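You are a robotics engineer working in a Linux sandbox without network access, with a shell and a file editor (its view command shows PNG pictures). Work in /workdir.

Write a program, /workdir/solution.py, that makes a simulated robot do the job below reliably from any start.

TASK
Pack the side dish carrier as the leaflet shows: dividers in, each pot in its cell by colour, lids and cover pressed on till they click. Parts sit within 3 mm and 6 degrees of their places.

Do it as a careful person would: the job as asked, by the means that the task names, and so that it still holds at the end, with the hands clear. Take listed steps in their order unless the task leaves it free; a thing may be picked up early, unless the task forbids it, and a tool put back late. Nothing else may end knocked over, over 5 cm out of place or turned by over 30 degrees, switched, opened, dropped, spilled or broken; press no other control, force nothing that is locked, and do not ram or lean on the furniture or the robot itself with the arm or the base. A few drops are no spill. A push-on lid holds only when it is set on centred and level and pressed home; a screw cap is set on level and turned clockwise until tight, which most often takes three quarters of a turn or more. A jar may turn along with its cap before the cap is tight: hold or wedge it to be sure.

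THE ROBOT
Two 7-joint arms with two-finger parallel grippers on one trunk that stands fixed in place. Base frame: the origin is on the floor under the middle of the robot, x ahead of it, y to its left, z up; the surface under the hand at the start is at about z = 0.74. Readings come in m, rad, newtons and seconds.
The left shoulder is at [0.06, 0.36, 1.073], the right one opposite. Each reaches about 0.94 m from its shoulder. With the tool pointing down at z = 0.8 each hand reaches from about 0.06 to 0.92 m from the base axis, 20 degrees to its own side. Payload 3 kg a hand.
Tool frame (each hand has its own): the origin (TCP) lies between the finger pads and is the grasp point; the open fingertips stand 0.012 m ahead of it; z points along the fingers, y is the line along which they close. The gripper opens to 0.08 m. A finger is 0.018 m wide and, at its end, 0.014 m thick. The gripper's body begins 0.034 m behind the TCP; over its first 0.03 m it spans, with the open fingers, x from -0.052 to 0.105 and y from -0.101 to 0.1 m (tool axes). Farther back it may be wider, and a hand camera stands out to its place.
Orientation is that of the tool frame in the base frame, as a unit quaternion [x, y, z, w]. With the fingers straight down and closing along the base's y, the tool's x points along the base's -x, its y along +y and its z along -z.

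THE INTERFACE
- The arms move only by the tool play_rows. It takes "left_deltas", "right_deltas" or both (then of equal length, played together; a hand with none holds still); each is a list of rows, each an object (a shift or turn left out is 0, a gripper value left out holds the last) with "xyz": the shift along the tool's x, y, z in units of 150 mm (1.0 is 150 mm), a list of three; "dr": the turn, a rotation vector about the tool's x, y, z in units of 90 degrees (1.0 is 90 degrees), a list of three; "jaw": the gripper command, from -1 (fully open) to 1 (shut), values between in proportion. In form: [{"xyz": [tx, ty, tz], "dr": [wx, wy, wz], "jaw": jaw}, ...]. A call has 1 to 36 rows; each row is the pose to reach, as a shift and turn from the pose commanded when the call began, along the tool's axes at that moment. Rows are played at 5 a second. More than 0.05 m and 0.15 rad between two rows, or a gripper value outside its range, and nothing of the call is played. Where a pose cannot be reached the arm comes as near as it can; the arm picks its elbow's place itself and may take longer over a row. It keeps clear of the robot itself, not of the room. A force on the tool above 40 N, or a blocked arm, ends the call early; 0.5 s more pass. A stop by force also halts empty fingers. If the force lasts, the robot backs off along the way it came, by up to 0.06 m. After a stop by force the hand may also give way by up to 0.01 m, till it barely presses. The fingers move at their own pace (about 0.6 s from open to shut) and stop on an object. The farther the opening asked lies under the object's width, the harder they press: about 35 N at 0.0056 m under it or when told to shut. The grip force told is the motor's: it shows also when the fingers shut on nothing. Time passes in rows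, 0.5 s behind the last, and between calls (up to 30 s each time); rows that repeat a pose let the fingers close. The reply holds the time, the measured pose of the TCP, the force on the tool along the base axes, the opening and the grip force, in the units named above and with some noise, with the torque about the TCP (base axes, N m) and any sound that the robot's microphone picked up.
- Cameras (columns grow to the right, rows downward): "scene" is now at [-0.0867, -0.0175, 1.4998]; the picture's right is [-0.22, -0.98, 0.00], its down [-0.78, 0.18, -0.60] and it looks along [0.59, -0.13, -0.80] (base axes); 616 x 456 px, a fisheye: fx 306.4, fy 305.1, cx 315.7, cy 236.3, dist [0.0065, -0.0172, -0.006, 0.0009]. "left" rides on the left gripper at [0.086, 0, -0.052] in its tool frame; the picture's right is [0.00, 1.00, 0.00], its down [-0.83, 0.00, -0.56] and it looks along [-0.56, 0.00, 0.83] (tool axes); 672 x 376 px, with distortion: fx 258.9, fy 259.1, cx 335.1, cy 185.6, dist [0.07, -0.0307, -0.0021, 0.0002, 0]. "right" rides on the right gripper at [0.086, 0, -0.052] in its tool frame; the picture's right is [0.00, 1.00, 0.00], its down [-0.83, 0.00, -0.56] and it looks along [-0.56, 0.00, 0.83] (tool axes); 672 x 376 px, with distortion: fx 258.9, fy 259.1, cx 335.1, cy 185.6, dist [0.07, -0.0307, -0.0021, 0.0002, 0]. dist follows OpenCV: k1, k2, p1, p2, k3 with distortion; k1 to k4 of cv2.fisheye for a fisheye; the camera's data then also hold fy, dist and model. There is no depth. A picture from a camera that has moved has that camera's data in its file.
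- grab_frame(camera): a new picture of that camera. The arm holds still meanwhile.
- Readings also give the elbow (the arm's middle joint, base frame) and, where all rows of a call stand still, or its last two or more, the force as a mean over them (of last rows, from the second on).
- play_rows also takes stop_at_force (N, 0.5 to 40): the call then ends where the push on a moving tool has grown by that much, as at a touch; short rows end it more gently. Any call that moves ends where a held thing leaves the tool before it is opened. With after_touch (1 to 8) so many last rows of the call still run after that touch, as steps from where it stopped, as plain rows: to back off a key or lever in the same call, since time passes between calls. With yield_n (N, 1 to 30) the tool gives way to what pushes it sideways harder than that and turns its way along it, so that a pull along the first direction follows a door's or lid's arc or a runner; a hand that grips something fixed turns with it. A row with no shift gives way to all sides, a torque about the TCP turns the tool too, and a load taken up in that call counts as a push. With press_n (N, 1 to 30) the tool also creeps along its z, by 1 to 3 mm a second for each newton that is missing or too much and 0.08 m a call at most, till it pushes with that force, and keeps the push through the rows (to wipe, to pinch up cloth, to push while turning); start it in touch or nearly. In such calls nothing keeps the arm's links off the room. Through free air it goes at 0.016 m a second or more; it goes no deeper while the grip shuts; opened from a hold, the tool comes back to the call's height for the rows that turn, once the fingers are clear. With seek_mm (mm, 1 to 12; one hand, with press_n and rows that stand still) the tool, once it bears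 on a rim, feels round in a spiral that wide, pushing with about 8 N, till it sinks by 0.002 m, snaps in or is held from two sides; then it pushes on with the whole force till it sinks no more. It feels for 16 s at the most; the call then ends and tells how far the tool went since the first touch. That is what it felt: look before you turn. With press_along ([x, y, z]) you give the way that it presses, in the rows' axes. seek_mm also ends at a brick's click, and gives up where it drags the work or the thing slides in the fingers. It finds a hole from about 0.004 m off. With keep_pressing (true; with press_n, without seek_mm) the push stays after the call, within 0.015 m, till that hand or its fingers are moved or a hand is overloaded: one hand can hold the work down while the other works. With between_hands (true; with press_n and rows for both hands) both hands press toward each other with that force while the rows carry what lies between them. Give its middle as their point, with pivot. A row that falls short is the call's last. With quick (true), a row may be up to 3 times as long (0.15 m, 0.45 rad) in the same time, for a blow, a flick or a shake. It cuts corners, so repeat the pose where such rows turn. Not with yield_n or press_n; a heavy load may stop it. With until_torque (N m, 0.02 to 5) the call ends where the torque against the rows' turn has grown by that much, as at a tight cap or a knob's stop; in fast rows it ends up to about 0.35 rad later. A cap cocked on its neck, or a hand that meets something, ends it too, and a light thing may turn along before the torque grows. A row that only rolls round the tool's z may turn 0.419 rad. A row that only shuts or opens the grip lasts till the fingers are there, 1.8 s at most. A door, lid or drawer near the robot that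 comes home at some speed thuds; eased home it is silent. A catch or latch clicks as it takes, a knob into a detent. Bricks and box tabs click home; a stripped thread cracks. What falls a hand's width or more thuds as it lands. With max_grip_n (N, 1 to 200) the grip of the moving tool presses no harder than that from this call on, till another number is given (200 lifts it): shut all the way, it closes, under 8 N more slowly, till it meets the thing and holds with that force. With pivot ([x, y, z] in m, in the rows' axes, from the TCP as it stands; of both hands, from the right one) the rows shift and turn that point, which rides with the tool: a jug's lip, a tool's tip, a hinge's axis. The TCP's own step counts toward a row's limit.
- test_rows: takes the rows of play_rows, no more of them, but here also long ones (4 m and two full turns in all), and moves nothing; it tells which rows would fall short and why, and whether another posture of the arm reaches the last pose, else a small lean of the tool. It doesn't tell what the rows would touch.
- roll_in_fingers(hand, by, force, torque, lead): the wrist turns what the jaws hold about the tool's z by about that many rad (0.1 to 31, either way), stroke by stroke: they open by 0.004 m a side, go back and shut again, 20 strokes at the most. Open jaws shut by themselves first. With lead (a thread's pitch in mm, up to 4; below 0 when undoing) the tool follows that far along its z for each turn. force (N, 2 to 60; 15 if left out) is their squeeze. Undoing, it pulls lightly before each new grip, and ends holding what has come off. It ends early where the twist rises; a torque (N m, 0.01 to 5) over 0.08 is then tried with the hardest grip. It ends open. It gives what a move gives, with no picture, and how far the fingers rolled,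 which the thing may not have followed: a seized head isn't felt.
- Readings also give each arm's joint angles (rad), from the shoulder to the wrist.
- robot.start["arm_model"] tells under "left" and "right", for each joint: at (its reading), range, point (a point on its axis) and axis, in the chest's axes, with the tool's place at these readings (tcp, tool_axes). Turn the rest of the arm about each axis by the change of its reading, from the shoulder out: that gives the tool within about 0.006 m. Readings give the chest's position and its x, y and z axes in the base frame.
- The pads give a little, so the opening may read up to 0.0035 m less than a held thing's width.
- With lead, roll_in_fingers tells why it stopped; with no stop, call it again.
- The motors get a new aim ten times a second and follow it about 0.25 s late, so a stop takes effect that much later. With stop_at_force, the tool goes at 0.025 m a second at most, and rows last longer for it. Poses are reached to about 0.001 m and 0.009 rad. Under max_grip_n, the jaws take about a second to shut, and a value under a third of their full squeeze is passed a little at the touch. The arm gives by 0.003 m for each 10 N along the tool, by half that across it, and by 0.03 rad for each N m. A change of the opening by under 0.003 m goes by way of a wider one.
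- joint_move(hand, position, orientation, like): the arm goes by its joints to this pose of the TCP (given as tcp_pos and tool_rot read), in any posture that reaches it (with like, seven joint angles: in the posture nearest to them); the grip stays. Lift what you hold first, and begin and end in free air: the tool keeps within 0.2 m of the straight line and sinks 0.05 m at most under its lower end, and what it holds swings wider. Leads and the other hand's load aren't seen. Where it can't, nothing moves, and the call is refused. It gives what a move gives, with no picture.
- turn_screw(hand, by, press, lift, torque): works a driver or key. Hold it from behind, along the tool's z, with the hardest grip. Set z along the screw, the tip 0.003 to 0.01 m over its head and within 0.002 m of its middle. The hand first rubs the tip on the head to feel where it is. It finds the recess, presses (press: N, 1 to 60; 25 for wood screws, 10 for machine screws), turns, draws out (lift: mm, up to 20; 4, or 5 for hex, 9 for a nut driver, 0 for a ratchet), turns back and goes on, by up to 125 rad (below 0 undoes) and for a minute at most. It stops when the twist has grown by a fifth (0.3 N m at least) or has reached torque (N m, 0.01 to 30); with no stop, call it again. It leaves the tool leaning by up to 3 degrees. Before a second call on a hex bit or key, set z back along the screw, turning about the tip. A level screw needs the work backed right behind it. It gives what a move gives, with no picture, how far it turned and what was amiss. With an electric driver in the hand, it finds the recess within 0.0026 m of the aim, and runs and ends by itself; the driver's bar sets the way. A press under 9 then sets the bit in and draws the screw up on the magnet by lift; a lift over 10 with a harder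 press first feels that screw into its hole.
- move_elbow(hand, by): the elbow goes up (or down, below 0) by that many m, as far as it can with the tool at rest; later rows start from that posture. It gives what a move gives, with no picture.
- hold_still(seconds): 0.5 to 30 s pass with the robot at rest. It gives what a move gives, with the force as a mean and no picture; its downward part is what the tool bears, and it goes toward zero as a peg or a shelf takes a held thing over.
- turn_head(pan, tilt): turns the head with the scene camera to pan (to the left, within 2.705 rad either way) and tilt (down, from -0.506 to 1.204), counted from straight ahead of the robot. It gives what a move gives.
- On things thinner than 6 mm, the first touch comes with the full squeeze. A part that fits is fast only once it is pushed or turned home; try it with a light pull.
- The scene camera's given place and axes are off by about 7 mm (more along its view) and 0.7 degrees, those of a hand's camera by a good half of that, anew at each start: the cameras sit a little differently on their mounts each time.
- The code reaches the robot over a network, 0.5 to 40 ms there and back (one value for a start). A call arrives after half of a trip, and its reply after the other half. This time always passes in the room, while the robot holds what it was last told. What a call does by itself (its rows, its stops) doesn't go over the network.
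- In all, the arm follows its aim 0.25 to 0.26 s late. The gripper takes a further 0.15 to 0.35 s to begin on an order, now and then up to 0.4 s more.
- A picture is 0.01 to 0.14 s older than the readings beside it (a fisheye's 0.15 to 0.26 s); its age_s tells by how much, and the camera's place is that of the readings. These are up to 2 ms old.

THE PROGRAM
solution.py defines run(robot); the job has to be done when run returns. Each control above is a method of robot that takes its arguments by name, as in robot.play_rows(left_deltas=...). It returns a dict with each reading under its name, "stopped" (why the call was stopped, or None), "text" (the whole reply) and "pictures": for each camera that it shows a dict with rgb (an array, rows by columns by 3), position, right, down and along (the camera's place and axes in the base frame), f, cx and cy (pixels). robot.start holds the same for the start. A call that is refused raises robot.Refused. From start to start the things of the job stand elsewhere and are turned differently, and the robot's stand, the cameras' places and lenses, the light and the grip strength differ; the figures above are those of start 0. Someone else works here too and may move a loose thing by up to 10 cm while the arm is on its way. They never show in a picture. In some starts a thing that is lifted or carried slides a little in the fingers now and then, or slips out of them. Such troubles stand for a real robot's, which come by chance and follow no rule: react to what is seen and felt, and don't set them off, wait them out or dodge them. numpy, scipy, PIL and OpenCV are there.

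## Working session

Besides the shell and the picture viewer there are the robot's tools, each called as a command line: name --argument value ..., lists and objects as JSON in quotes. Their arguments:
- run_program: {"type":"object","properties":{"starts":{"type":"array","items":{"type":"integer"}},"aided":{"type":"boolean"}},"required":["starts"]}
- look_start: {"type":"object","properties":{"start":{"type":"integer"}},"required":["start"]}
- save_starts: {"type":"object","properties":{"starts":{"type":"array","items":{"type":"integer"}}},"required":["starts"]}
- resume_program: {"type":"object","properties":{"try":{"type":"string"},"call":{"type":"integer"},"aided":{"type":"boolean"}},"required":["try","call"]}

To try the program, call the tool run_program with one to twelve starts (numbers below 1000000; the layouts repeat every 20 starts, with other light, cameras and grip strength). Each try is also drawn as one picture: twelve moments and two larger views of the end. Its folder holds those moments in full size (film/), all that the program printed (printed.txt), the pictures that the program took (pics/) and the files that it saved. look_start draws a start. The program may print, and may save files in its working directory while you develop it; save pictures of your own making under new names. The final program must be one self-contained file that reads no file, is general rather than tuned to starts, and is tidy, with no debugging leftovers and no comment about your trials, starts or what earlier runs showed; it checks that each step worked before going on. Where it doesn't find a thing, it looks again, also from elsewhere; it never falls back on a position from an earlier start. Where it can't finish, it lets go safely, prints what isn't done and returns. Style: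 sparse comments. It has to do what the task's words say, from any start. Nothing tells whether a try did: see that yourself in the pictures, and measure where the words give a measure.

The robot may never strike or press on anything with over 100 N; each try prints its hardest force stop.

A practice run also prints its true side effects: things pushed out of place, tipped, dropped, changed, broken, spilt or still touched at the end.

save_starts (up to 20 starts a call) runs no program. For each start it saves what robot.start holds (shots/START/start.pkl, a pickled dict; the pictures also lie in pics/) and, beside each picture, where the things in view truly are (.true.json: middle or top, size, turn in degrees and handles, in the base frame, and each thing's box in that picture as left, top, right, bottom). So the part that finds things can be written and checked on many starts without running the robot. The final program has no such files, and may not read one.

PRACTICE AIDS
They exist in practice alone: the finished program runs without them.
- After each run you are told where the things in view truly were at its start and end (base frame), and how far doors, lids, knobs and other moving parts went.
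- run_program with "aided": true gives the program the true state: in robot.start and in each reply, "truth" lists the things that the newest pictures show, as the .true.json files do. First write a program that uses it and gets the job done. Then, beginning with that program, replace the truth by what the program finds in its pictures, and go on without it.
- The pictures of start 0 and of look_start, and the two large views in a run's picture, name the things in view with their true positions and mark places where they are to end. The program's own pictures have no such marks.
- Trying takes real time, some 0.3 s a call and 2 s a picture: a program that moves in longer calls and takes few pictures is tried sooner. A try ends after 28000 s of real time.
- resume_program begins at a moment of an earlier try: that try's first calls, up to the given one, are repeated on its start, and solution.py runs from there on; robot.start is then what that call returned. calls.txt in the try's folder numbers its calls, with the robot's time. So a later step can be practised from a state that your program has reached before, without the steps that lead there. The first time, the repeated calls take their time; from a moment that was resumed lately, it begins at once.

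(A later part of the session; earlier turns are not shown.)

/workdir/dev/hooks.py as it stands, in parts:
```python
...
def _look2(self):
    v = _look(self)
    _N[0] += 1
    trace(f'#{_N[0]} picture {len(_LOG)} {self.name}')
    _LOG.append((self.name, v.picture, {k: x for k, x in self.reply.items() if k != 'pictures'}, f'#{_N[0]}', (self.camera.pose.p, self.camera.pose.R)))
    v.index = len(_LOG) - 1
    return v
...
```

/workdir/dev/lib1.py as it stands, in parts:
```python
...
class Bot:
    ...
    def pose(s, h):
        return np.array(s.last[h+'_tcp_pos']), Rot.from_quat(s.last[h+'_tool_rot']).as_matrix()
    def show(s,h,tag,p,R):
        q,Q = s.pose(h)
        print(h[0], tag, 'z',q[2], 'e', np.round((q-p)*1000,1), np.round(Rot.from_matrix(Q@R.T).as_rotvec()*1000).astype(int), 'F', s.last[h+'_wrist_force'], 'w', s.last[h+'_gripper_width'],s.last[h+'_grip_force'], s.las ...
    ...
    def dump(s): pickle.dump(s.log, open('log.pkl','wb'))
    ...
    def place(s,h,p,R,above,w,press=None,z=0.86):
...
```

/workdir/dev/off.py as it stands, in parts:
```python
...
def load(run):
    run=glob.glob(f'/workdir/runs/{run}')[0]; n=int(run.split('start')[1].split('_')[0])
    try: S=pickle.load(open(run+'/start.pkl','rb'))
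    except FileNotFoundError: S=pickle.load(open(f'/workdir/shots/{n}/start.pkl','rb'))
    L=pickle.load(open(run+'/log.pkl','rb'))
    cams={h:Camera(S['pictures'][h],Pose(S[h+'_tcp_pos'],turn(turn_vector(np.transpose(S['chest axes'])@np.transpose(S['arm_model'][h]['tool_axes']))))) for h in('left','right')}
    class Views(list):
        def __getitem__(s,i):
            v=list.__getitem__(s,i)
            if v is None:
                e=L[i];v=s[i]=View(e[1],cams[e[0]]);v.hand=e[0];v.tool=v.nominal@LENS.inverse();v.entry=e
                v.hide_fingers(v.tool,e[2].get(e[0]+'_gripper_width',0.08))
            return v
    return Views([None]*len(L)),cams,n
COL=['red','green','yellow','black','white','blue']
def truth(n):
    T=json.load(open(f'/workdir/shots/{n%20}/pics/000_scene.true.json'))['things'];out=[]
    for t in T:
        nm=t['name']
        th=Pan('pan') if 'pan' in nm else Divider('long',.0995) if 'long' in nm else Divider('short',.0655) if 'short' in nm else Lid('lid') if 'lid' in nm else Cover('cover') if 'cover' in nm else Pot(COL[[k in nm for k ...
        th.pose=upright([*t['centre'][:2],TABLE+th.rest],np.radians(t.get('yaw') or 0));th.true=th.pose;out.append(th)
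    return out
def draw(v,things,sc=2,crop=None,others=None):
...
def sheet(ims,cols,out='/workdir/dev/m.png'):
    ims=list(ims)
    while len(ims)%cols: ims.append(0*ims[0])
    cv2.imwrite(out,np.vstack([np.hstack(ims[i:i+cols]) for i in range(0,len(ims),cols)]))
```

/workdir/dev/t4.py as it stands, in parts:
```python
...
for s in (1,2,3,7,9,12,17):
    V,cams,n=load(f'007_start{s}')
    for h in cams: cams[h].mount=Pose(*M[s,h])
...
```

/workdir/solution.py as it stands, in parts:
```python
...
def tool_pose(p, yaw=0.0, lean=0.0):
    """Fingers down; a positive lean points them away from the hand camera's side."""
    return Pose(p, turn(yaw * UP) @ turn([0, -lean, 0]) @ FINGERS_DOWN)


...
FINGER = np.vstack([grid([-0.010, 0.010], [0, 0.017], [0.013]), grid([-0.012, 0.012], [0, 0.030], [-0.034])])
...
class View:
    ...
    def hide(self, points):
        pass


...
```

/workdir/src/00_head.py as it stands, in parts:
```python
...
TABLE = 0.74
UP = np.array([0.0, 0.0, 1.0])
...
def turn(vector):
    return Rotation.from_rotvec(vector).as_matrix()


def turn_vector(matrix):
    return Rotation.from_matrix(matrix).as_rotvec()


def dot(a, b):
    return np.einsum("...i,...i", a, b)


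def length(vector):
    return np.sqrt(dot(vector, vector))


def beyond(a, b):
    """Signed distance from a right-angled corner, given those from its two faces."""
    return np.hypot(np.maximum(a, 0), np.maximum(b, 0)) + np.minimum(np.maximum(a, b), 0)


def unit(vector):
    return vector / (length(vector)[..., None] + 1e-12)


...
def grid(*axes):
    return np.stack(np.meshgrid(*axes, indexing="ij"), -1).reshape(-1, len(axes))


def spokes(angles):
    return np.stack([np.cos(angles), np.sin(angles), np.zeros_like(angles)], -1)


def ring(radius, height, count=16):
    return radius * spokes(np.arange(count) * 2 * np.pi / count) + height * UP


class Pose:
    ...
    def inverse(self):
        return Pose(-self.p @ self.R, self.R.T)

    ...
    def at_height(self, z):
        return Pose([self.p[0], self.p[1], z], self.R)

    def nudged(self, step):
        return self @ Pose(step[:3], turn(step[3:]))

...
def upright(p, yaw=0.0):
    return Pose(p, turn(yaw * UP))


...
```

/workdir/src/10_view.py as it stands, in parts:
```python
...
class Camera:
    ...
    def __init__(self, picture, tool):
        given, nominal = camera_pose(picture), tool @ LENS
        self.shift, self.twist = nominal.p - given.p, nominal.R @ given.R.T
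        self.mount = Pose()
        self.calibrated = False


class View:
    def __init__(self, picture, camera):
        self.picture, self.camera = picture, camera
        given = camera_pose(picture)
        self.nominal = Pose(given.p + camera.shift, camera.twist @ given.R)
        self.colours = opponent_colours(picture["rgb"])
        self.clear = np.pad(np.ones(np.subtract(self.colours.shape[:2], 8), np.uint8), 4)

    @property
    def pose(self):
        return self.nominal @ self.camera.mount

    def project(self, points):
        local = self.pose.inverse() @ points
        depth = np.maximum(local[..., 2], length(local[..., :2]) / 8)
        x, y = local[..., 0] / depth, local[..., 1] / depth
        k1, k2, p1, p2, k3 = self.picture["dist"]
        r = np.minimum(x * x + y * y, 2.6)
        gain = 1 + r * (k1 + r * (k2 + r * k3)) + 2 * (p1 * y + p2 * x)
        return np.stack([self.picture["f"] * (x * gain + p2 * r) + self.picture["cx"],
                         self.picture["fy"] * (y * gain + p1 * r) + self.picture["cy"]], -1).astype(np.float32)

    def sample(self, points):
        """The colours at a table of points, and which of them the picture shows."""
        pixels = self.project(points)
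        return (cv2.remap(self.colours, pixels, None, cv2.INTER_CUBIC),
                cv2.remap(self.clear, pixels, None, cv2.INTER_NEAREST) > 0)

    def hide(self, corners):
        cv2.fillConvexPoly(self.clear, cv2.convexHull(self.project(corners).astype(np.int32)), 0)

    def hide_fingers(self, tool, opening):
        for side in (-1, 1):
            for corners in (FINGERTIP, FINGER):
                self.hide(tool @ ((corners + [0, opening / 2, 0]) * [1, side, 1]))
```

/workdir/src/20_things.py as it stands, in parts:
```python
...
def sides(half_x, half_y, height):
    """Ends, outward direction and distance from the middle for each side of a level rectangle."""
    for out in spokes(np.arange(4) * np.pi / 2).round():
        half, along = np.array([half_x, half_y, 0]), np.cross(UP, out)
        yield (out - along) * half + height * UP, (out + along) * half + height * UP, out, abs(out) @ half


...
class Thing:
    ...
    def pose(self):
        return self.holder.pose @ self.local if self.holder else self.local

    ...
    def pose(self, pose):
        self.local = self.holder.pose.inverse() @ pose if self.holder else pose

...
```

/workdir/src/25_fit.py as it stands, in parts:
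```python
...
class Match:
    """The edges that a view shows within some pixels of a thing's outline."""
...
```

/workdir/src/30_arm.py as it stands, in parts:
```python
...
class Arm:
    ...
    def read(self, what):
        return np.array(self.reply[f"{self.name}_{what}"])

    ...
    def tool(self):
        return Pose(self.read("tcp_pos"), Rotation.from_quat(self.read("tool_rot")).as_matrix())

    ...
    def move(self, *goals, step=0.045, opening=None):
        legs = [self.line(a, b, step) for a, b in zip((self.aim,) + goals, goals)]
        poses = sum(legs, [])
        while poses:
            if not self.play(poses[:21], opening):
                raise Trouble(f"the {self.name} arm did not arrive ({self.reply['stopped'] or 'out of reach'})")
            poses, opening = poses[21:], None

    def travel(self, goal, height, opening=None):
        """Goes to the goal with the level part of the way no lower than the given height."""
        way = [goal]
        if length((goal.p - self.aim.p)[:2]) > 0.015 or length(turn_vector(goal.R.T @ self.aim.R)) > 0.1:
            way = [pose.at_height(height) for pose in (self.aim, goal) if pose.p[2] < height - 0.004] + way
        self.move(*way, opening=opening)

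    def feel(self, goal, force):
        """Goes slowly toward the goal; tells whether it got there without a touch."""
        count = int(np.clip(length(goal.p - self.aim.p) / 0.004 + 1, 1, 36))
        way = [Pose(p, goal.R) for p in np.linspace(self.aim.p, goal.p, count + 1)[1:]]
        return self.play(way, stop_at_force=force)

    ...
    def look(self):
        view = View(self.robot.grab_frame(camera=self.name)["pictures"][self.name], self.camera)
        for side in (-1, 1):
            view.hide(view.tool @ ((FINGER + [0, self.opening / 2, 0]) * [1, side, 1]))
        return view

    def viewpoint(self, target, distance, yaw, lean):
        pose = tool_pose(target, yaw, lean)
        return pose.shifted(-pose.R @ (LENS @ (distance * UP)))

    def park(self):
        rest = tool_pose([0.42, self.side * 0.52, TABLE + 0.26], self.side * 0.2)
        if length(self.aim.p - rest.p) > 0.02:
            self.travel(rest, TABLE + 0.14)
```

```bash
cd /workdir/dev && cat > t5.py <<'E'
from off import *
import matplotlib; 
E
python -c "import matplotlib; print(matplotlib.__version__)"; cat > t5.py <<'E'
from off import *
LR=[];PR=[];QR=[]
for s in (1,2,3,7,9,12,17):
    V,cams,n=load(f'007_start{s}')
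    d=np.array([np.r_[(V[i].tool.p-V[i].entry[2][V[i].hand+'_tcp_pos']),turn_vector(V[i].tool.R.T@Rotation.from_quat(V[i].entry[2][V[i].hand+'_tool_rot']).as_matrix())] for i in range(9)])*1000
    T=truth(n)
    sl={t:[.01,.01,0,0,0,0 if t.round else .1] for t in T if isinstance(t,(Pan,Lid))}
    for k in range(5):
        for I in ([0,1,2,3,4],[5,6,7,8]): fit([V[i] for i in I],{t:np.array(x)*(k<1) for t,x in sl.items()},T,(8,6,4,2.5) if k<1 else (1.5,),[.006]*3+[.01]*3)
        fit([V[i] for i in range(9)],sl,T,(2,1.5))
    E=np.array([(t.pose.p-t.true.p)[:2]*1000 for t in sl])
    g=[]
    for i in range(9):
        v=V[i];o=[]
        for t in T:
            m=Match(v,t,T,2.5);e=t.pose.inverse()@v.pose.p;x=np.where(m.weights>.5,m.offsets,np.nan)
            if isinstance(t,Lid) and m.seen>.9: LR.append(np.r_[length(e[:2])/e[2],np.nanmean(x.reshape(8,6),1)]);o.append(np.nanmedian(x))
            if isinstance(t,Pot) and m.seen>.9 and len(x)==60: QR.append(np.r_[COL.index(t.name),np.nanmedian(x.reshape(10,6),1)])
            if isinstance(t,Pan):
                for k,sd in enumerate(sides(.108,.074,0)): PR.append([(e@sd[2]-sd[3])/(e[2]-.016),np.nanmedian(x.reshape(4,-1)[k])])
                pg=np.nanmedian(x)
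        g.append([np.mean(o),pg])
    print(s,abs(d).max(0),'pan',E[0],'lids',E[1:].mean(0),E[1:].std(0),'\n   grow lid',np.array(g)[:,0],'pan',np.array(g)[:,1])
LR=np.array(LR);PR=np.array(PR);QR=np.array(QR)
for a,b in zip([0,.3,.5,.7,1,1.3],[.3,.5,.7,1,1.3,3]):
    k=(LR[:,0]>a)&(LR[:,0]<b);print('lid',a,k.sum(),np.nanmedian(LR[k,1:],0),np.nanstd(LR[k,1:],0))
B=[-2,-.8,-.55,-.35,-.15,0,.15,.35,1]
for a,b in zip(B,B[1:]):
    k=(PR[:,0]>a)&(PR[:,0]<b);print('pan',a,k.sum(),np.nanmedian(PR[k,1]).round(2),np.nanstd(PR[k,1]).round(2))
for c in range(6): print(COL[c],(QR[:,0]==c).sum(),np.nanmedian(QR[QR[:,0]==c,1:],0),np.nanstd(QR[QR[:,0]==c,1:],0))
E
python -W ignore t5.py
```

```text
1 [0.29 0.49 0.24 1.48 2.5  1.37] pan [-0.11  0.16] lids [-0.    0.24] [0.31 0.27] 
   grow lid [ 0.03  0.01 -0.08 -0.03 -0.01  0.04  0.1   0.05  0.13] pan [0.18 0.07 0.2  0.08 0.37 0.07 0.1  0.33 0.17]
2 [0.38 0.27 0.41 1.38 1.36 1.79] pan [-0.13 -0.44] lids [0.05 0.24] [0.21 0.28] 
   grow lid [ 0.17  0.05 -0.04  0.    0.01  0.02 -0.07  0.02  0.12] pan [ 0.19  0.01  0.15 -0.1  -0.05  0.09 -0.02 -0.05  0.04]
3 [0.72 0.75 0.16 1.39 1.79 1.33] pan [0.89 0.23] lids [ 0.42 -0.09] [0.22 0.29] 
   grow lid [-0.1   0.02 -0.08  0.    0.01 -0.03 -0.11 -0.05 -0.07] pan [ 0.05  0.16  0.08 -0.13  0.03  0.14 -0.1   0.08  0.07]
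7 [0.4  0.51 0.46 0.88 1.73 1.11] pan [-0.63 -0.3 ] lids [0.08 0.55] [0.24 0.19] 
   grow lid [ 0.06  0.1  -0.03  0.37 -0.    0.03  0.01  0.    0.1 ] pan [0.23 0.02 0.22 0.02 0.58 0.   0.02 0.14 0.05]
9 [0.3  0.36 0.28 1.45 1.87 1.83] pan [0.03 0.23] lids [-0.16 -0.03] [0.24 0.19] 
   grow lid [-0.03  0.07 -0.06 -0.04  0.07  0.   -0.02 -0.05  0.01] pan [ 0.13  0.11  0.14 -0.1   0.26  0.04  0.09  0.33  0.08]
12 [0.47 0.42 0.38 1.52 1.23 1.16] pan [-0.3   0.12] lids [0.19 0.09] [0.37 0.45] 
   grow lid [-0.    0.08 -0.02  0.06  0.18  0.07  0.14  0.01  0.17] pan [ 0.03  0.2   0.41 -0.01  0.08  0.05 -0.04  0.14  0.02]
17 [0.34 0.33 0.27 1.59 1.41 1.14] pan [-0.08 -0.03] lids [0.08 0.16] [0.3  0.15] 
   grow lid [-0.06 -0.02 -0.04  0.02  0.04 -0.   -0.12 -0.07  0.04] pan [ 0.03 -0.08  0.09 -0.   -0.55  0.08 -0.17 -0.04  0.15]
lid 0 17 [-0.03 -0.05 -0.05  0.01  0.05 -0.03  0.    0.02] [0.13 0.14 0.14 0.2  0.13 0.11 0.11 0.13]
lid 0.3 38 [-0.03 -0.1  -0.06 -0.05  0.04 -0.05 -0.1  -0.03] [0.15 0.18 0.16 0.2  0.18 0.21 0.16 0.13]
lid 0.5 35 [ 0.05 -0.05 -0.06 -0.01  0.03 -0.1  -0.05  0.  ] [0.13 0.16 0.18 0.15 0.15 0.19 0.14 0.12]
lid 0.7 62 [ 0.08  0.01 -0.05  0.02  0.06 -0.   -0.05  0.05] [0.13 0.17 0.2  0.19 0.13 0.16 0.16 0.13]
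lid 1 32 [ 0.15  0.08  0.03  0.06  0.13  0.   -0.05  0.06] [0.13 0.12 0.11 0.13 0.14 0.13 0.14 0.11]
lid 1.3 19 [ 0.17 -0.05  0.01  0.19  0.19  0.07 -0.02  0.16] [0.11 0.14 0.15 0.1  0.12 0.11 0.12 0.09]
pan -2 16 -0.06 0.17
pan -0.8 52 0.05 0.21
pan -0.55 58 0.03 0.2
pan -0.35 57 0.06 0.45
pan -0.15 28 0.13 0.51
pan 0 18 0.14 0.26
pan 0.15 23 0.46 0.43
pan 0.35 0 nan nan
red 10 [ 0.35  0.4   0.56  0.61  0.59  0.48 -0.48 -0.8  -0.08  0.15] [0.23 0.29 0.24 0.23 0.16 0.27 0.22 0.33 0.29 0.52]
green 28 [ 0.21  0.22  0.22  0.28  0.23  0.14 -0.21 -0.12 -0.25 -0.27] [0.38 0.31 0.31 0.3  0.3  0.3  0.42 0.46 0.46 0.31]
yellow 13 [ 0.1   0.26  0.47  0.55  0.37  0.05 -0.32 -0.36  0.08  0.09] [0.79 0.56 0.68 0.61 0.63 0.82 0.37 0.34 0.37 0.67]
black 27 [-0.15 -0.17 -0.15 -0.14 -0.2  -0.42  0.12  0.62 -0.04 -0.38] [0.29 0.38 0.34 0.27 0.21 0.21 0.83 0.6  0.24 0.32]
white 9 [ 0.42  0.66  0.89  0.73  0.87  1.02 -0.81  0.01  0.19  0.58] [0.43 0.32 0.3  0.33 0.36 0.38 0.5  0.31 0.34 0.46]
blue 24 [ 0.4   0.4   0.52  0.51  0.33  0.37 -0.14  0.03 -0.56 -0.37] [0.4  0.34 0.35 0.39 0.38 0.4  0.32 0.44 0.58 0.33]Traceback (most recent call last):
  File "<string>", line 1, in <module>
    import matplotlib; print(matplotlib.__version__)
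    ^^^^^^^^^^^^^^^^^
ModuleNotFoundError: No module named 'matplotlib'
```

```bash
cd /workdir && cat > src/20_things.py <<'E'

# ---------------------------------------------------------------- things

# How the opponent colours change outward across an edge.
TO_WOOD, FROM_BROWN, FROM_DARK, FROM_WHITE = (1, 0, 0), (0, -2, 0), (0, 0, 0.6), (0.33, 0, -0.6)
POT_CUES = {"red": (-0.1, -0.8, 0), "green": (0.3, 1, 0.1), "yellow": (-0.5, 0.5, 0.1),
            "black": (0.5, 0, 0.4), "white": (1.3, 0, -0.4), "blue": (1, 0, 0)}
TINTS = {"red": (0.88, 0.6, 1.5), "green": (0.2, -0.38, 1.5), "yellow": (0.64, -0.07, 1.72),
         "black": (0.24, 0.03, 1.3), "white": (0.2, 0, 1.75), "blue": (-0.25, 0.03, 1.45)}


def arc(radius, height, middle, half, count, cue, shown=1):
    out = spokes(middle[:, None] + np.reshape(half, (-1, 1)) * (2 * np.arange(count) + 1 - count) / count)
    return radius * out + height * UP, np.cross(UP, out), out, cue, np.reshape(shown, (-1, 1, 1))


def bar(start, end, outward, count, cue, shown=1):
    start, end, outward = (np.reshape(value, (-1, 1, 3)) for value in (start, end, outward))
    points = start + (end - start) * np.linspace(0.1, 0.9, count)[:, None]
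    return points, end - start, outward, cue, np.reshape(shown, (-1, 1, 1))


def sides(half_x, half_y, height):
    """The ends and the outward direction of each side of a level rectangle."""
    for out in spokes(np.arange(4) * np.pi / 2).round():
        half, along = np.array([half_x, half_y, 0]), np.cross(UP, out)
        yield (out - along) * half + height * UP, (out + along) * half + height * UP, out


class Thing:
    """Has its origin under its middle, and rests on the table or rides with a holder."""

    solids = []  # half length, half width, corner radius, bottom, top
    symmetry = np.pi  # 0 if round
    rest = 0.0
    grip_height = 0.0
    search_step = 0.005

    def __init__(self, name):
        self.name, self.holder, self.local = name, None, None

    @property
    def pose(self):
        return self.holder.pose @ self.local if self.holder else self.local

    @pose.setter
    def pose(self, pose):
        self.local = self.holder.pose.inverse() @ pose if self.holder else pose

    @property
    def radius(self):
        return self.solids[0][0]

    def ride_with(self, holder):
        self.holder, self.pose = holder, self.pose

    def distance(self, points):
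        x, y, z = np.moveaxis(self.pose.inverse() @ points, -1, 0)
        nearest = np.inf
        for half_x, half_y, corner, bottom, top in self.solids:
            level = beyond(abs(x) - half_x + corner, abs(y) - half_y + corner) - corner
            nearest = np.minimum(nearest, beyond(level, np.maximum(bottom - z, z - top)))
        return nearest

    def outline(self, eye, count):
        """Edge points as seen from each eye, with their normals, their cues and whether they show."""
        edges = [np.broadcast_arrays(*edge, eye[:, None]) for edge in self.edges(eye, count)]
        points, along, outward, cues, shown, eyes = (np.concatenate(column, 1) for column in zip(*edges))
        normals = unit(np.cross(along, points - eyes))
        return points, normals * np.sign(dot(normals, outward))[..., None], cues, shown[..., 0] > 0

    def colour_fits(self, view, places):
        return np.ones(len(places), bool)


class Leaflet(Thing):
    solids = [(0.2, 0.002, 0, 0, 0.3)]
    symmetry, search_step = 2 * np.pi, 0.016
    slope = turn([-0.7, 0, 0])

    def distance(self, points):
        return super().distance(self.pose @ (self.pose.inverse() @ points @ self.slope))

    def edges(self, eye, count):
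        corner, up = np.array([self.radius, 0, 0]), self.slope @ UP
        yield bar(-corner, corner, -up, 3 * count, TO_WOOD)
        for end in (-corner, corner):
            yield bar(end, end + 0.15 * up, end, count, TO_WOOD)

    def colour_fits(self, view, places):
        return view.tint(places, ring(0.025, 0), 20)[:, 0] < 0.1


class Pan(Thing):
    solids = [(0.1085, 0.0745, 0, 0, 0.016), (0.103, 0.069, 0, 0, 0.026)]
    search_step = 0.01

    def edges(self, eye, count):
        for flange, rim in zip(sides(0.1083, 0.0744, 0.0159), sides(0.103, 0.069, 0.0259)):
            over_flange, over_rim = eye - flange[0], eye - rim[0]
            wider = over_flange @ rim[2] * over_rim[:, 2] < over_rim @ rim[2] * over_flange[:, 2]
            start, end, out = np.where(wider[:, None, None], flange, rim).swapaxes(0, 1)
            underside = np.outer(over_flange @ rim[2] > 0, 0.002 * UP)
            yield bar(start - underside, end - underside, out, 2 * count, TO_WOOD)


class Divider(Thing):
    rest, grip_height, search_step = 0.005, 0.032, 0.0025

    def __init__(self, name, half_length):
        super().__init__(name)
        self.solids = [(half_length, 0.0015, 0, 0, 0.034)]

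    def edges(self, eye, count):
        top = 0.034 * UP
        for start, end, out in sides(self.radius - 0.0002, 0.0015, 0):
            facing, along = (eye - end) @ out > 0, np.cross(UP, out)
            yield bar(end, end + top, out + along, count, FROM_BROWN, facing != ((eye - end) @ along > 0))
            if out[1]:
                yield bar(start + top, end + top, out + UP, count, FROM_BROWN, ~facing)
                yield bar(start, end, out - UP, count, FROM_BROWN, facing)

    def colour_fits(self, view, places):
        return view.tint(places, [0.026 * UP])[:, 1] > 0.08


class Pot(Thing):
    solids = [(0.026, 0.026, 0.026, 0, 0.046)]
    symmetry, grip_height = 0, 0.0475

    def __init__(self, colour):
        super().__init__(f"{colour} pot")
        self.colour = colour

    def edges(self, eye, count):
        foot, rim, low, high, cue = 0.0229, 0.0258, 0.001, 0.0458, POT_CUES[self.colour]
        near = np.arctan2(eye[:, 1], eye[:, 0])
        half = np.arccos(np.clip((foot + (rim - foot) * eye[:, 2] / high) / (length(eye[:, :2]) + 1e-9), -1, 1))
        yield arc(rim, high, near + np.pi, np.pi - half, 3 * count, cue)
        yield arc(foot, low, near, half, count, cue, half > 0.5)
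        for out in (spokes(near + half), spokes(near - half)):
            yield bar(foot * out + low * UP, rim * out + high * UP, out, count // 2, cue, half > 1)

    def colour_fits(self, view, places):
        eye = view.pose.p - places
        wall = 0.025 * spokes(np.arctan2(eye[:, 1:2], eye[:, :1]) + np.linspace(-0.8, 0.8, 7)) + 0.03 * UP
        nearest = length(view.tint(places, wall)[:, None] - list(TINTS.values())).argmin(1)
        return (nearest == list(TINTS).index(self.colour)) & (length(eye[:, :2]) > 0.35 * eye[:, 2])


class Lid(Thing):
    solids = [(0.029, 0.029, 0.029, 0, 0.009), (0.008, 0.008, 0.008, 0, 0.023)]
    symmetry, grip_height = 0, 0.0235

    def edges(self, eye, count):
        near = np.arctan2(eye[:, 1], eye[:, 0])
        yield arc(0.0291, 0.0091, near, np.pi, 4 * count, FROM_WHITE)

    def colour_fits(self, view, places):
        warmth, redness, brightness = view.tint(places, ring(0.017, 0.009, 8)).T
        return (np.hypot(warmth, redness) < 0.13) & (brightness > 1.45)


class Cover(Thing):
    solids = [(0.108, 0.074, 0, 0, 0.057), (0.04, 0.007, 0, 0, 0.084)]
    grip_height, search_step = 0.076, 0.006

    def edges(self, eye, count):
        for start, end, out in sides(0.10755, 0.0737, 0.05705):
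            yield bar(start, end, out, 2 * count, TO_WOOD, (eye - end) @ out < 0)
        for start, end, out in sides(0.0393, 0.0066, 0.0824):
            yield bar(start, end, out, count, FROM_DARK, (eye - end) @ out < 0)

    def colour_fits(self, view, places):
        return view.tint(places, ring(0.002, 0.08, 3))[:, 2] < 1.55

E
cat > src/25_fit.py <<'E'

# ---------------------------------------------------------------- matching outlines

def hidden(points, eye, things):
    rays = points[:, None] + (eye - points)[:, None] * np.linspace(0.1, 0.9, 40)[:, None] ** 2
    blocked = np.zeros(len(points), bool)
    for thing in things:
        if thing.distance(rays[::4, ::4]).min() < 0.03:
            blocked |= thing.distance(rays).min(1) < 0.001
    return blocked


class Match:
    """The edges that a view shows within some pixels of a thing's outline."""

    def __init__(self, view, thing, others, window):
        pose, eye = thing.pose, view.pose.p
        points, normals, cues, shown = (column[0] for column in thing.outline((pose.inverse() @ eye)[None], 12))
        points, normals, cues = pose @ points[shown], normals[shown] @ pose.R.T, cues[shown]
        pixel = length(points - eye)[:, None] / view.picture["f"]
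        steps = np.arange(-window - 1.5, window + 1.51, 0.25)
        colours, clear = view.sample(points[:, None] + (normals * pixel)[:, None] * steps[:, None])
        slope, steps = dot(colours[:, 8:] - colours[:, :-8], cues[:, None]), steps[5:-5]
        before, here, after = slope[:, :-2], slope[:, 1:-1], slope[:, 2:]
        peaks = np.where((here > before) & (here >= after), here, 0)
        best = np.arange(len(points)), np.argmax(peaks / (1 + (steps / window) ** 2), 1)
        bend = np.minimum(before + after - 2 * here, -1e-6)[best]
        self.points, self.normals = points, normals / pixel
        self.usable = clear[:, 4:-4].all(1) & ~hidden(points, eye, [other for other in others if other is not thing])
        self.offsets = steps[best[1]] + 0.125 * np.clip((before - after)[best] / bend, -1, 1)
        self.weights = self.usable * np.clip(peaks[best] / 6 - 0.5, 0, 1)
        self.hits = self.weights * (abs(self.offsets) < np.maximum(1.2, 0.0007 / pixel[:, 0]))

    def rates(self, frame):
        """Pixels by which each edge point moves for shifts along and turns about a frame's axes."""
        return np.hstack([self.normals @ frame.R, np.cross(self.points - frame.p, self.normals) @ frame.R])


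def support(views, thing, others, needed=0.5):
    """The share of the outline that lies on edges; it counts less if too little of it is in sight."""
    matches = [Match(view, thing, others, 2) for view in views]
    in_sight = sum(match.usable.mean() for match in matches)
    return sum(match.hits.mean() for match in matches) / max(in_sight, needed)


def fit(views, slacks, others, windows=(4, 2.5, 1.5, 1.5)):
    """Moves things or camera mounts within their slack till the outlines lie on the edges."""
    slack = np.concatenate(list(slacks.values()))
    used = np.zeros(len(slack))
    columns = {item: slice(6 * index, 6 * index + 6) for index, item in enumerate(slacks)}
    pairs = [(view, item) for view in views for item in slacks if isinstance(item, Thing)]
    for window in windows:
        rows = []
        for view, thing in pairs:
            match = Match(view, thing, others, window)
            rate = np.zeros((len(match.points), len(slack)))
            rate[:, columns[thing]] = match.rates(thing.pose @ thing.grip)
            if view.camera in columns:
                rate[:, columns[view.camera]] = -match.rates(view.pose)
            rows.append((rate * slack, match.offsets, match.weights))
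        rates, offsets, weights = (np.concatenate(column) for column in zip(*rows))
        step = np.zeros(len(slack))
        for scale in window * np.array([1, 0.5, 0.3, 0.25, 0.25, 0.25]):
            weighted = rates.T * weights / (1 + ((offsets - rates @ step) / scale) ** 2)
            step = np.linalg.solve(weighted @ rates + np.eye(len(slack)), weighted @ offsets - used)
        used += step
        for item in slacks:
            item.nudge((step * slack)[columns[item]])


def rough_scores(view, thing, places, axes, gap):
    points, normals, cues, shown = thing.outline((view.pose.p - places) @ axes, 4)
    (inner, clear), (outer, also) = (view.sample((points + way * normals) @ axes.T + places[:, None])
                                     for way in (-gap, gap))
    usable = shown & clear & also
    return (np.tanh(dot(outer - inner, cues) / 20) * usable).sum(1) / np.maximum(usable.sum(1), 0.7 * shown.sum(1))


def guesses(view, thing, places, turns, step, count):
    """The poses that fit best among all places and turns, no two of them close together."""
    found = []
    if len(places):
        scores = np.array([rough_scores(view, thing, places, axes, 0.7 * step) for axes in turns])
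        while len(found) < count and scores.max() > 0.15:
            row, column = np.unravel_index(scores.argmax(), scores.shape)
            found.append(Pose(places[column], turns[row]))
            scores[:, length(places - places[column]) < 2.5 * step] = 0
    return found


def table_guesses(view, thing, others, middle, reach):
    step = thing.search_step
    offsets = np.arange(-reach, reach, step)
    places = middle + grid(offsets, offsets, [0])
    places = places[(length(places - middle) < reach) & view.shows(places + thing.grip.p)]
    for other in others:
        if other is not thing and not other.rides_with(thing):
            places = places[other.distance(places + 0.005 * UP) > min(thing.solids[0][1], 0.02) + 0.004]
    if len(places):
        places = places[thing.colour_fits(view, places)]
    yaws = np.arange(0, thing.symmetry + 1e-6, 1.2 * step / thing.radius)
    return guesses(view, thing, places, [turn(yaw * UP) for yaw in yaws], step, 5)


def best_fit(views, thing, others, starts, slack, needed=0.5):
    """Support and pose of the best fit from any of the starts; the thing itself stays as it was."""
    before, best = thing.local, (0.0, None)
    for thing.pose in starts:
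        fit(views, {thing: slack}, others, (6, 4, 2.5, 1.5, 1.5))
        score = support(views, thing, others, needed)
        if score > best[0] + 0.02:
            best = score, thing.pose
    thing.local = before
    return best

E
python - <<'E'
s=open('/workdir/src/20_things.py').read()
s=s.replace('''    def ride_with(self, holder):
        self.holder, self.pose = holder, self.pose
''','''    @property
    def grip(self):
        return Pose(self.grip_height * UP)

    @property
    def level_slack(self):
        return np.array([0.01, 0.01, 0, 0, 0, 0.1 * bool(self.symmetry)])

    def nudge(self, step):
        self.local = (self.local @ self.grip).nudged(step) @ self.grip.inverse()

    def ride_with(self, holder):
        self.holder, self.pose = holder, self.pose

    def rides_with(self, other):
        return self.holder is other or isinstance(self.holder, Thing) and self.holder.rides_with(other)
''')
open('/workdir/src/20_things.py','w').write(s)
s=open('/workdir/src/10_view.py').read()
s=s.replace('''        self.calibrated = False
''','''
    def nudge(self, step):
        self.mount = self.mount.nudged(step)
''')
s=s.replace('''        pixels = self.project(points)
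        return (cv2.remap(self.colours, pixels, None, cv2.INTER_CUBIC),
                cv2.remap(self.clear, pixels, None, cv2.INTER_NEAREST) > 0)
''','''        blocks = np.array_split(self.project(points), len(points) // 30000 + 1)
        return (np.vstack([cv2.remap(self.colours, pixels, None, cv2.INTER_CUBIC) for pixels in blocks]),
                np.vstack([cv2.remap(self.clear, pixels, None, cv2.INTER_NEAREST) for pixels in blocks]) > 0)

    def shows(self, points):
        return self.sample(points[:, None])[1][:, 0]

    def tint(self, places, patch, percentile=50):
        """Relative warmth, relative redness and log brightness over a patch at each place."""
        warmth, redness, green = np.moveaxis(self.sample(places[:, None] + patch)[0], -1, 0)
        level = np.maximum(green, 0) + np.maximum(warmth, 0) / 2 + 10
        return np.percentile([warmth / level, redness / level, 0.35 * np.log(level)], percentile, axis=2).T
''')
open('/workdir/src/10_view.py','w').write(s)
E
cd dev && cat > t6.py <<'E'
from off import *
ims=[]
for s in map(int,sys.argv[1:]):
    V,cams,n=load(f'007_start{s}');T=truth(n)
    things=[Pan('pan'),Cover('cover'),Leaflet('leaf'),Divider('long',.0995),Divider('short',.0655),Divider('short',.0655)]+[Pot(c) for c in COL]+[Lid('lid') for i in range(7)]
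    for i in (0,5):
        v=V[i];known=[];out=[];t0=time.time()
        for t in things:
            t1=time.time()
            g=table_guesses(v,t,known,v.pose.at_height(TABLE+t.rest).p,.55)
            sc,p=best_fit([v],t,known,g,t.level_slack,.7)
            if p is None: out.append(f'{t.name[:3]} -');continue
            e=min([length((p.p-x.true.p)[:2]) for x in T if x.name==t.name] or [0])
            out.append(f'{t.name[:3]} {sc*100:.0f}/{e*1000:.0f}'+(f'({time.time()-t1:.0f}s)' if time.time()-t1>1 else ''))
            if sc>.6: t.pose=p;known.append(t)
        print(s,i,*out,round(time.time()-t0));ims.append(draw(v,known,.95))
sheet(ims,3)
E
python t6.py 1 2 3 7 9 17
```

```text
1 0 pan 100/1(1s) cov 97/0 lea 88/0 lon 77/1(1s) sho 81/1 sho 53/490 red 98/4 gre 95/4 yel 97/5 bla 95/6 whi 100/5 blu 95/3 lid 100/3 lid 100/1 lid 100/4 lid 100/5 lid 86/3 lid 62/197 lid 50/323 5
1 5 pan 100/8(1s) cov 44/0 lea 79/0 lon 40/649(3s) sho 50/642(2s) sho 50/642(2s) red 96/9 gre 54/422 yel 100/8 bla 68/6 whi 74/6 blu - lid 100/10 lid 100/8 lid 100/7 lid 100/9 lid 100/7 lid 86/6 lid 46/90 9
2 0 pan 75/11(1s) cov 100/0 lea 86/0 lon 52/408 sho 64/47 sho 61/46 red - gre 67/5 yel 43/17 bla 98/119 whi 75/515 blu 53/38 lid 100/5 lid 100/5 lid 100/4 lid 100/3 lid 100/3 lid 53/199 lid 53/199 4
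2 5 pan 100/6(1s) cov 35/0 lea 83/0 lon 50/440(3s) sho 27/669(2s) sho 27/669(2s) red 97/2 gre 82/7 yel 50/441 bla 52/364 whi 87/4 blu - lid 100/8 lid 100/5 lid 100/8 lid 100/4 lid 100/7 lid 100/6 lid 46/177 8
3 0 pan 55/56(1s) cov 100/0 lea 83/0 lon 94/7 sho 87/6 sho 83/8 red - gre 98/8 yel - bla 93/13 whi 35/363 blu 97/11 lid 100/13 lid 100/9 lid 100/11 lid 42/277 lid 42/277 lid 42/277 lid 42/277 4
3 5 pan 100/4(1s) cov 69/0 lea 77/0 lon 41/722(2s) sho 36/711(2s) sho 36/711(1s) red 99/3 gre 91/3 yel 85/2 bla 50/140 whi 73/386 blu - lid 100/6 lid 100/6 lid 100/6 lid 100/4 lid 56/161 lid 56/161 lid 56/161 8
7 0 pan 100/3(1s) cov 97/0 lea 88/0 lon 79/66(2s) sho 57/470(1s) sho 57/470(1s) red 95/7 gre 31/87 yel 95/6 bla 82/7 whi 73/548 blu 67/5 lid 100/2 lid 100/5 lid 100/4 lid 100/5 lid 48/111 lid 48/111 lid 48/111 6
7 5 pan 100/4(1s) cov 47/0 lea 83/0 lon 36/658(3s) sho 54/398(2s) sho 54/398(2s) red 100/6 gre 92/5 yel 44/431 bla 40/319 whi 88/5 blu - lid 100/4 lid 100/4 lid 100/4 lid 100/4 lid 100/5 lid 100/5 lid 37/298 9
9 0 pan 100/3(1s) cov 100/0 lea 98/0 lon 76/5(2s) sho 90/5(1s) sho 86/6(1s) red 100/2 gre 88/3 yel 99/2 bla 83/2 whi 92/5 blu 12/630 lid 100/3 lid 100/3 lid 100/2 lid 100/3 lid 100/1 lid 52/128 lid 52/128 8
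9 5 pan 100/1(1s) cov 44/0 lea 87/0 lon 54/468(3s) sho 45/682(2s) sho 45/682(2s) red 98/3 gre 95/1 yel 48/493 bla 45/396 whi 78/346 blu - lid 100/4 lid 100/4 lid 100/4 lid 100/3 lid 100/2 lid 38/343 lid 38/343 11
17 0 pan 98/5(1s) cov 100/0 lea 90/0 lon 76/5(2s) sho 95/4 sho 68/5 red 97/6 gre 93/7 yel 97/7 bla 92/7 whi 91/6 blu 87/6 lid 100/5 lid 100/2 lid 100/3 lid 100/3 lid 100/3 lid 100/4 lid 35/302 6
17 5 pan 92/5(1s) cov 41/0 lea 83/0 lon 41/734(3s) sho 60/729(2s) sho 30/677(2s) red 97/4 gre 95/3 yel 34/393 bla 45/404 whi 88/3 blu - lid 100/5 lid 100/6 lid 100/8 lid 100/7 lid 100/9 lid 100/8 lid 49/134 9
```

View /workdir/dev/m.png

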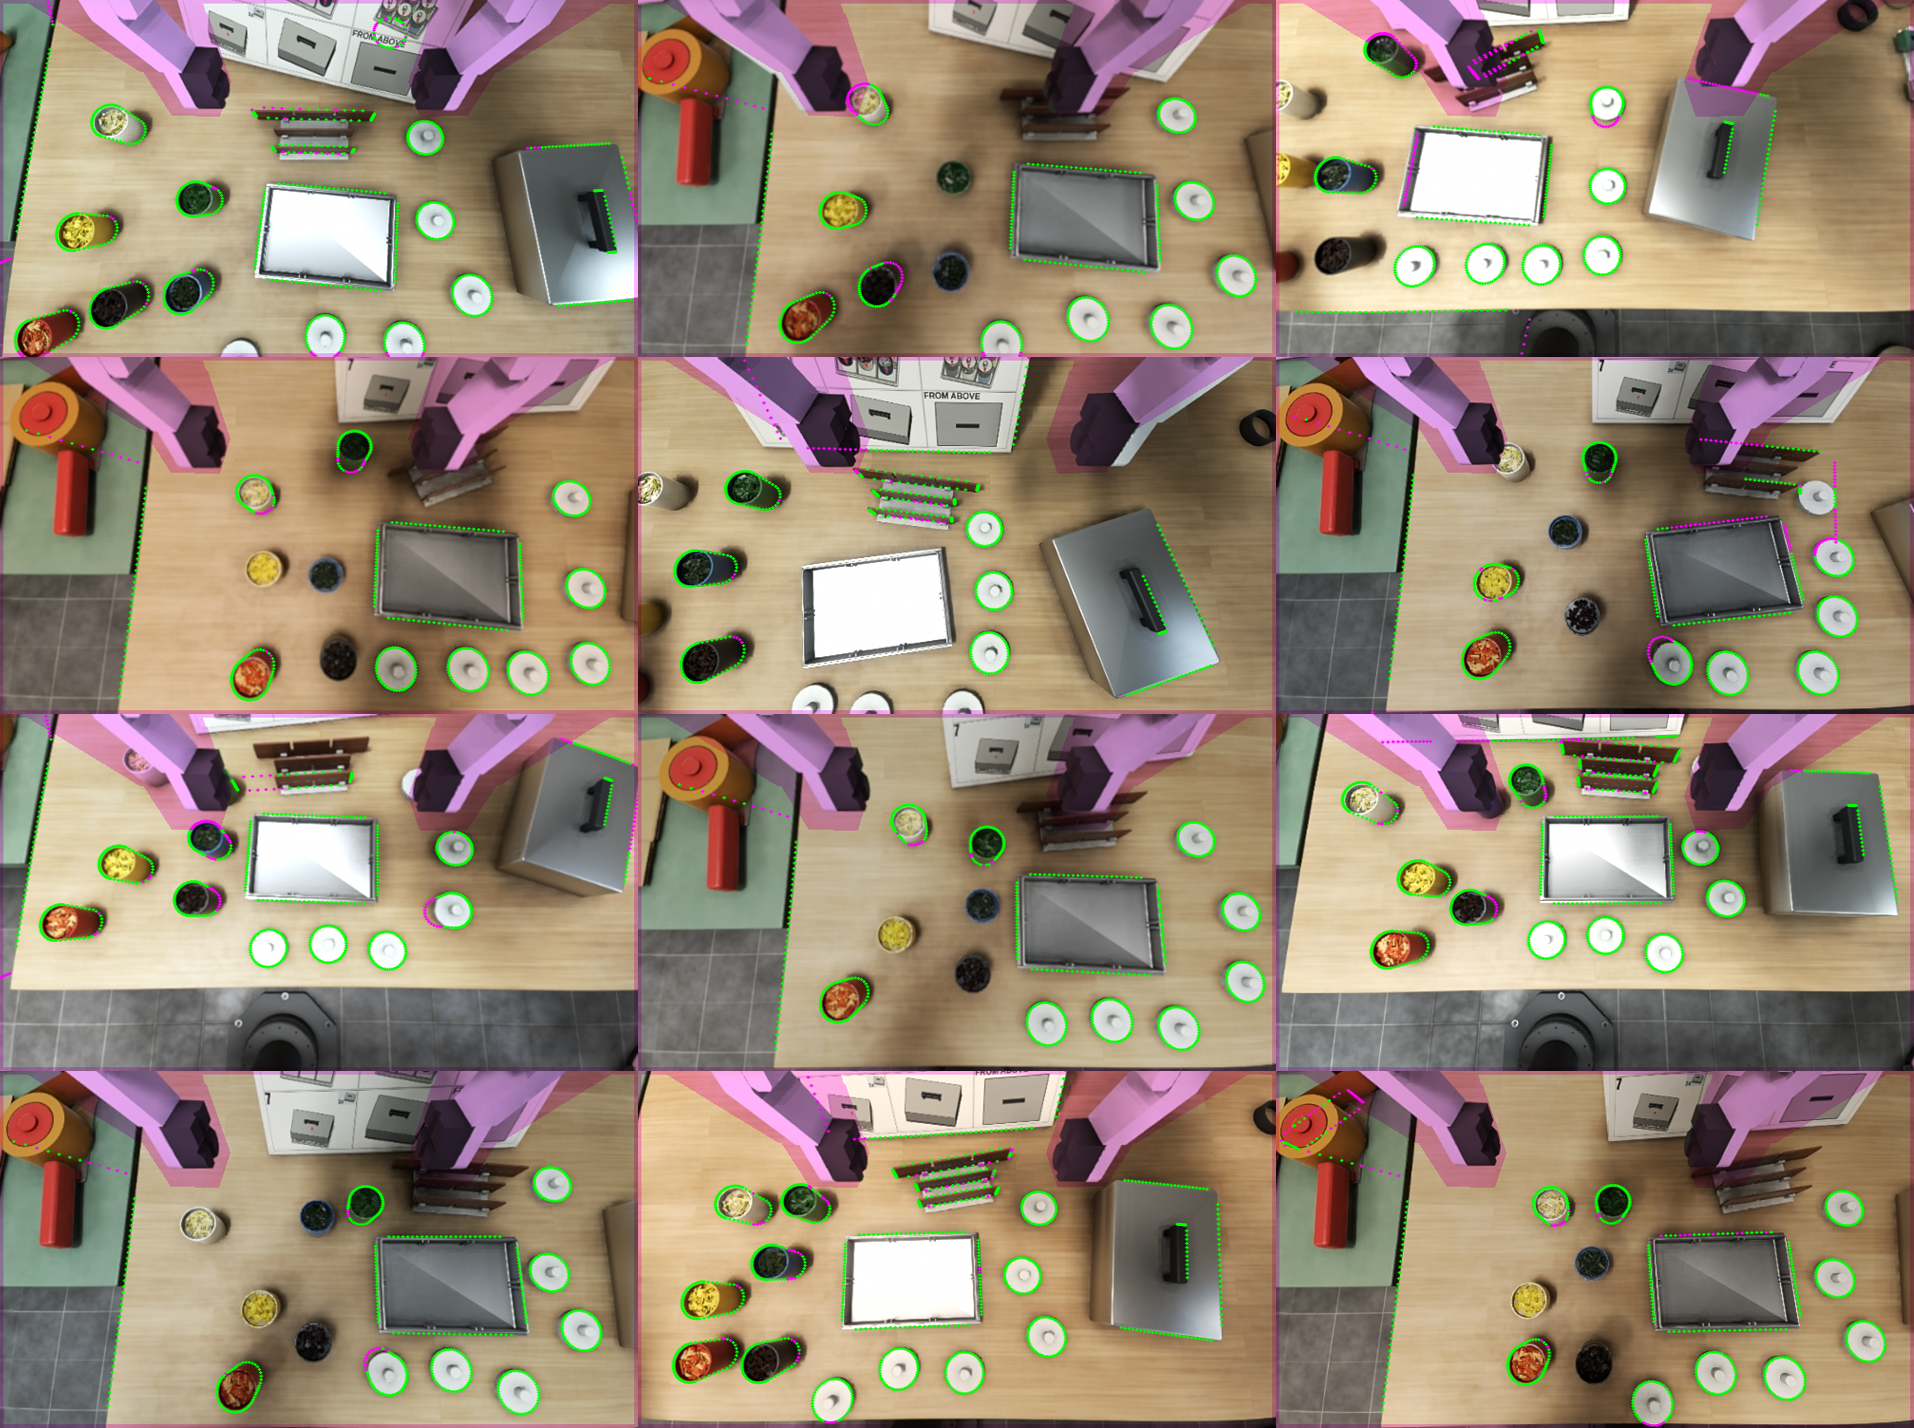

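```bash
cd /workdir/dev && cat > t7.py <<'E'
from off import *
LF={1:[.743,-.124,-.261],2:[.857,.008,0],3:[.723,-.026,-.048],7:[.891,-.124,.098],9:[.837,-.089,0],12:[.839,.098,0],17:[.8,-.112,0]}
M={};ims=[]
for s in LF:
    V,cams,n=load(f'007_start{s}');T=truth(n);views=[V[i] for i in range(9)];t0=time.time()
    pan=Pan('pan');v=V[0]
    sc,p=best_fit([v],pan,[],table_guesses(v,pan,[],v.pose.at_height(TABLE).p,.45),pan.level_slack+[0,0,.01,0,0,0],.8)
    pan.pose=p.at_height(TABLE);ms={c:[.006]*3+[.01]*3 for c in cams.values()}
    fit(views,{pan:pan.level_slack,**ms},[],(20,14,10,6,4,2.5))
    e1=(pan.pose.p-T[0].true.p)[:2]*1000
    sl={t:t.level_slack for t in [pan]+T[10:]}
    fit(views,{**sl,**ms},[],(6,4,2.5,1.5,1.5))
    E=np.array([(t.pose.p-t.true.p)[:2]*1000 for t in T[10:]])
    print(s,round(sc,2),e1,(pan.pose.p-T[0].true.p)[:2]*1000,E.mean(0),np.array([support([v],pan,[]) for v in views]),round(time.time()-t0))
    for h in cams: M[s,h]=(cams[h].mount.p,cams[h].mount.R)
    lf=Leaflet('l');out=[]
    for w in (.18,.19,.2,.21,.22):
        lf.solids=[(w,.002,0,0,.3)];lf.pose=upright([*LF[s][:2],TABLE],LF[s][2]-np.pi/2)
        fit(views,{lf:[.02,.02,0,.2,0,.2]},T,(25,20,14,10,6,4,2.5,2))
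        out.append((support(views,lf,T),w,.7-np.arcsin(lf.pose.R[2,1]),*lf.pose.p[:2]))
    print('   ',np.array(out)[:,0],np.round(max(out),3).tolist())
pickle.dump(M,open('mounts.pkl','wb'))
E
python t7.py
```

```text
1 1.0 [-0.03  0.28] [-0.06  0.21] [-0.08  0.19] [1.   1.   0.98 0.99 0.61 1.   1.   1.   0.95] 1
    [0.91 0.92 0.93 0.98 0.97] [0.979, 0.21, 0.461, 0.74, -0.123]
2 0.98 [   8.6  -392.87] [   7.22 -392.39] [-1.42  0.78] [1.   0.47 0.29 0.   0.   0.   0.   0.31 0.  ] 1
    [0.17 0.18 0.2  0.21 0.2 ] [0.21, 0.21, 0.72, 0.826, 0.016]
3 0.75 [0.78 0.16] [0.91 0.19] [ 0.44 -0.16] [0.85 1.   0.88 1.   0.52 0.98 0.91 0.97 0.96] 1
    [0.03 0.09 0.78 0.92 0.88] [0.919, 0.21, 0.431, 0.712, -0.029]
7 1.0 [-0.62 -0.35] [-0.61 -0.34] [-0.09  0.43] [1.   1.   0.98 0.96 0.69 1.   0.99 1.   0.96] 1
    [0.94 0.93 0.93 0.95 0.96] [0.962, 0.22, 0.51, 0.874, -0.139]
9 1.0 [-0.07  0.15] [0.04 0.17] [-0.27 -0.07] [1.   1.   0.9  0.98 0.73 1.   0.98 0.98 0.96] 1
    [0.33 0.71 0.76 0.86 0.84] [0.858, 0.21, 0.456, 0.833, -0.093]
12 0.94 [ -16.55 -360.34] [ -13.07 -357.08] [0.01 0.27] [0.96 0.08 0.31 0.   0.   0.   0.   0.   0.02] 1
    [0.59 0.59 0.63 0.66 0.63] [0.664, 0.21, 0.461, 0.853, 0.117]
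17 0.95 [-0.14 -0.04] [-0.05 -0.07] [0.03 0.04] [0.77 1.   0.91 1.   0.64 1.   0.99 1.   0.97] 1
    [0.11 0.63 0.93 0.92 0.95] [0.947, 0.22, 0.501, 0.771, -0.115]
```

```bash
cd /workdir && python - <<'E'
s=open('src/30_arm.py').read()
s=s.replace('''        for side in (-1, 1):
            view.hide(view.tool @ ((FINGER + [0, self.opening / 2, 0]) * [1, side, 1]))
''','''        view.hide_fingers(self.tool, self.opening)
''')
open('src/30_arm.py','w').write(s)
s=open('dev/hooks.py').read()
s=s.replace('self.camera.pose.p, self.camera.pose.R','self.camera.mount.p, self.camera.mount.R')
open('dev/hooks.py','w').write(s)
E
cat > dev/e6.py <<'E'

def run(robot):
    r, l = Arm(robot, "right"), Arm(robot, "left")
    t = robot.start["truth"][1]
    l.park()
    g = tool_pose([*t["centre"][:2], 0.777], np.radians(t["yaw"]) + np.pi)
    r.travel(g.at_height(0.90), 1.0, 0.014)
    r.look()
    ok = r.feel(g, 3)
    print(ok, r.tool.p, r.read("wrist_force"), r.read("wrist_torque"))
    r.look()
    l.travel(l.viewpoint(g.p + 0.03 * UP, 0.38, -1.2, 0.45), 0.95)
    l.look()
    r.move(g.at_height(0.90))
E
cat src/*.py dev/e6.py dev/hooks.py > solution.py
```

```text
(no output)
```

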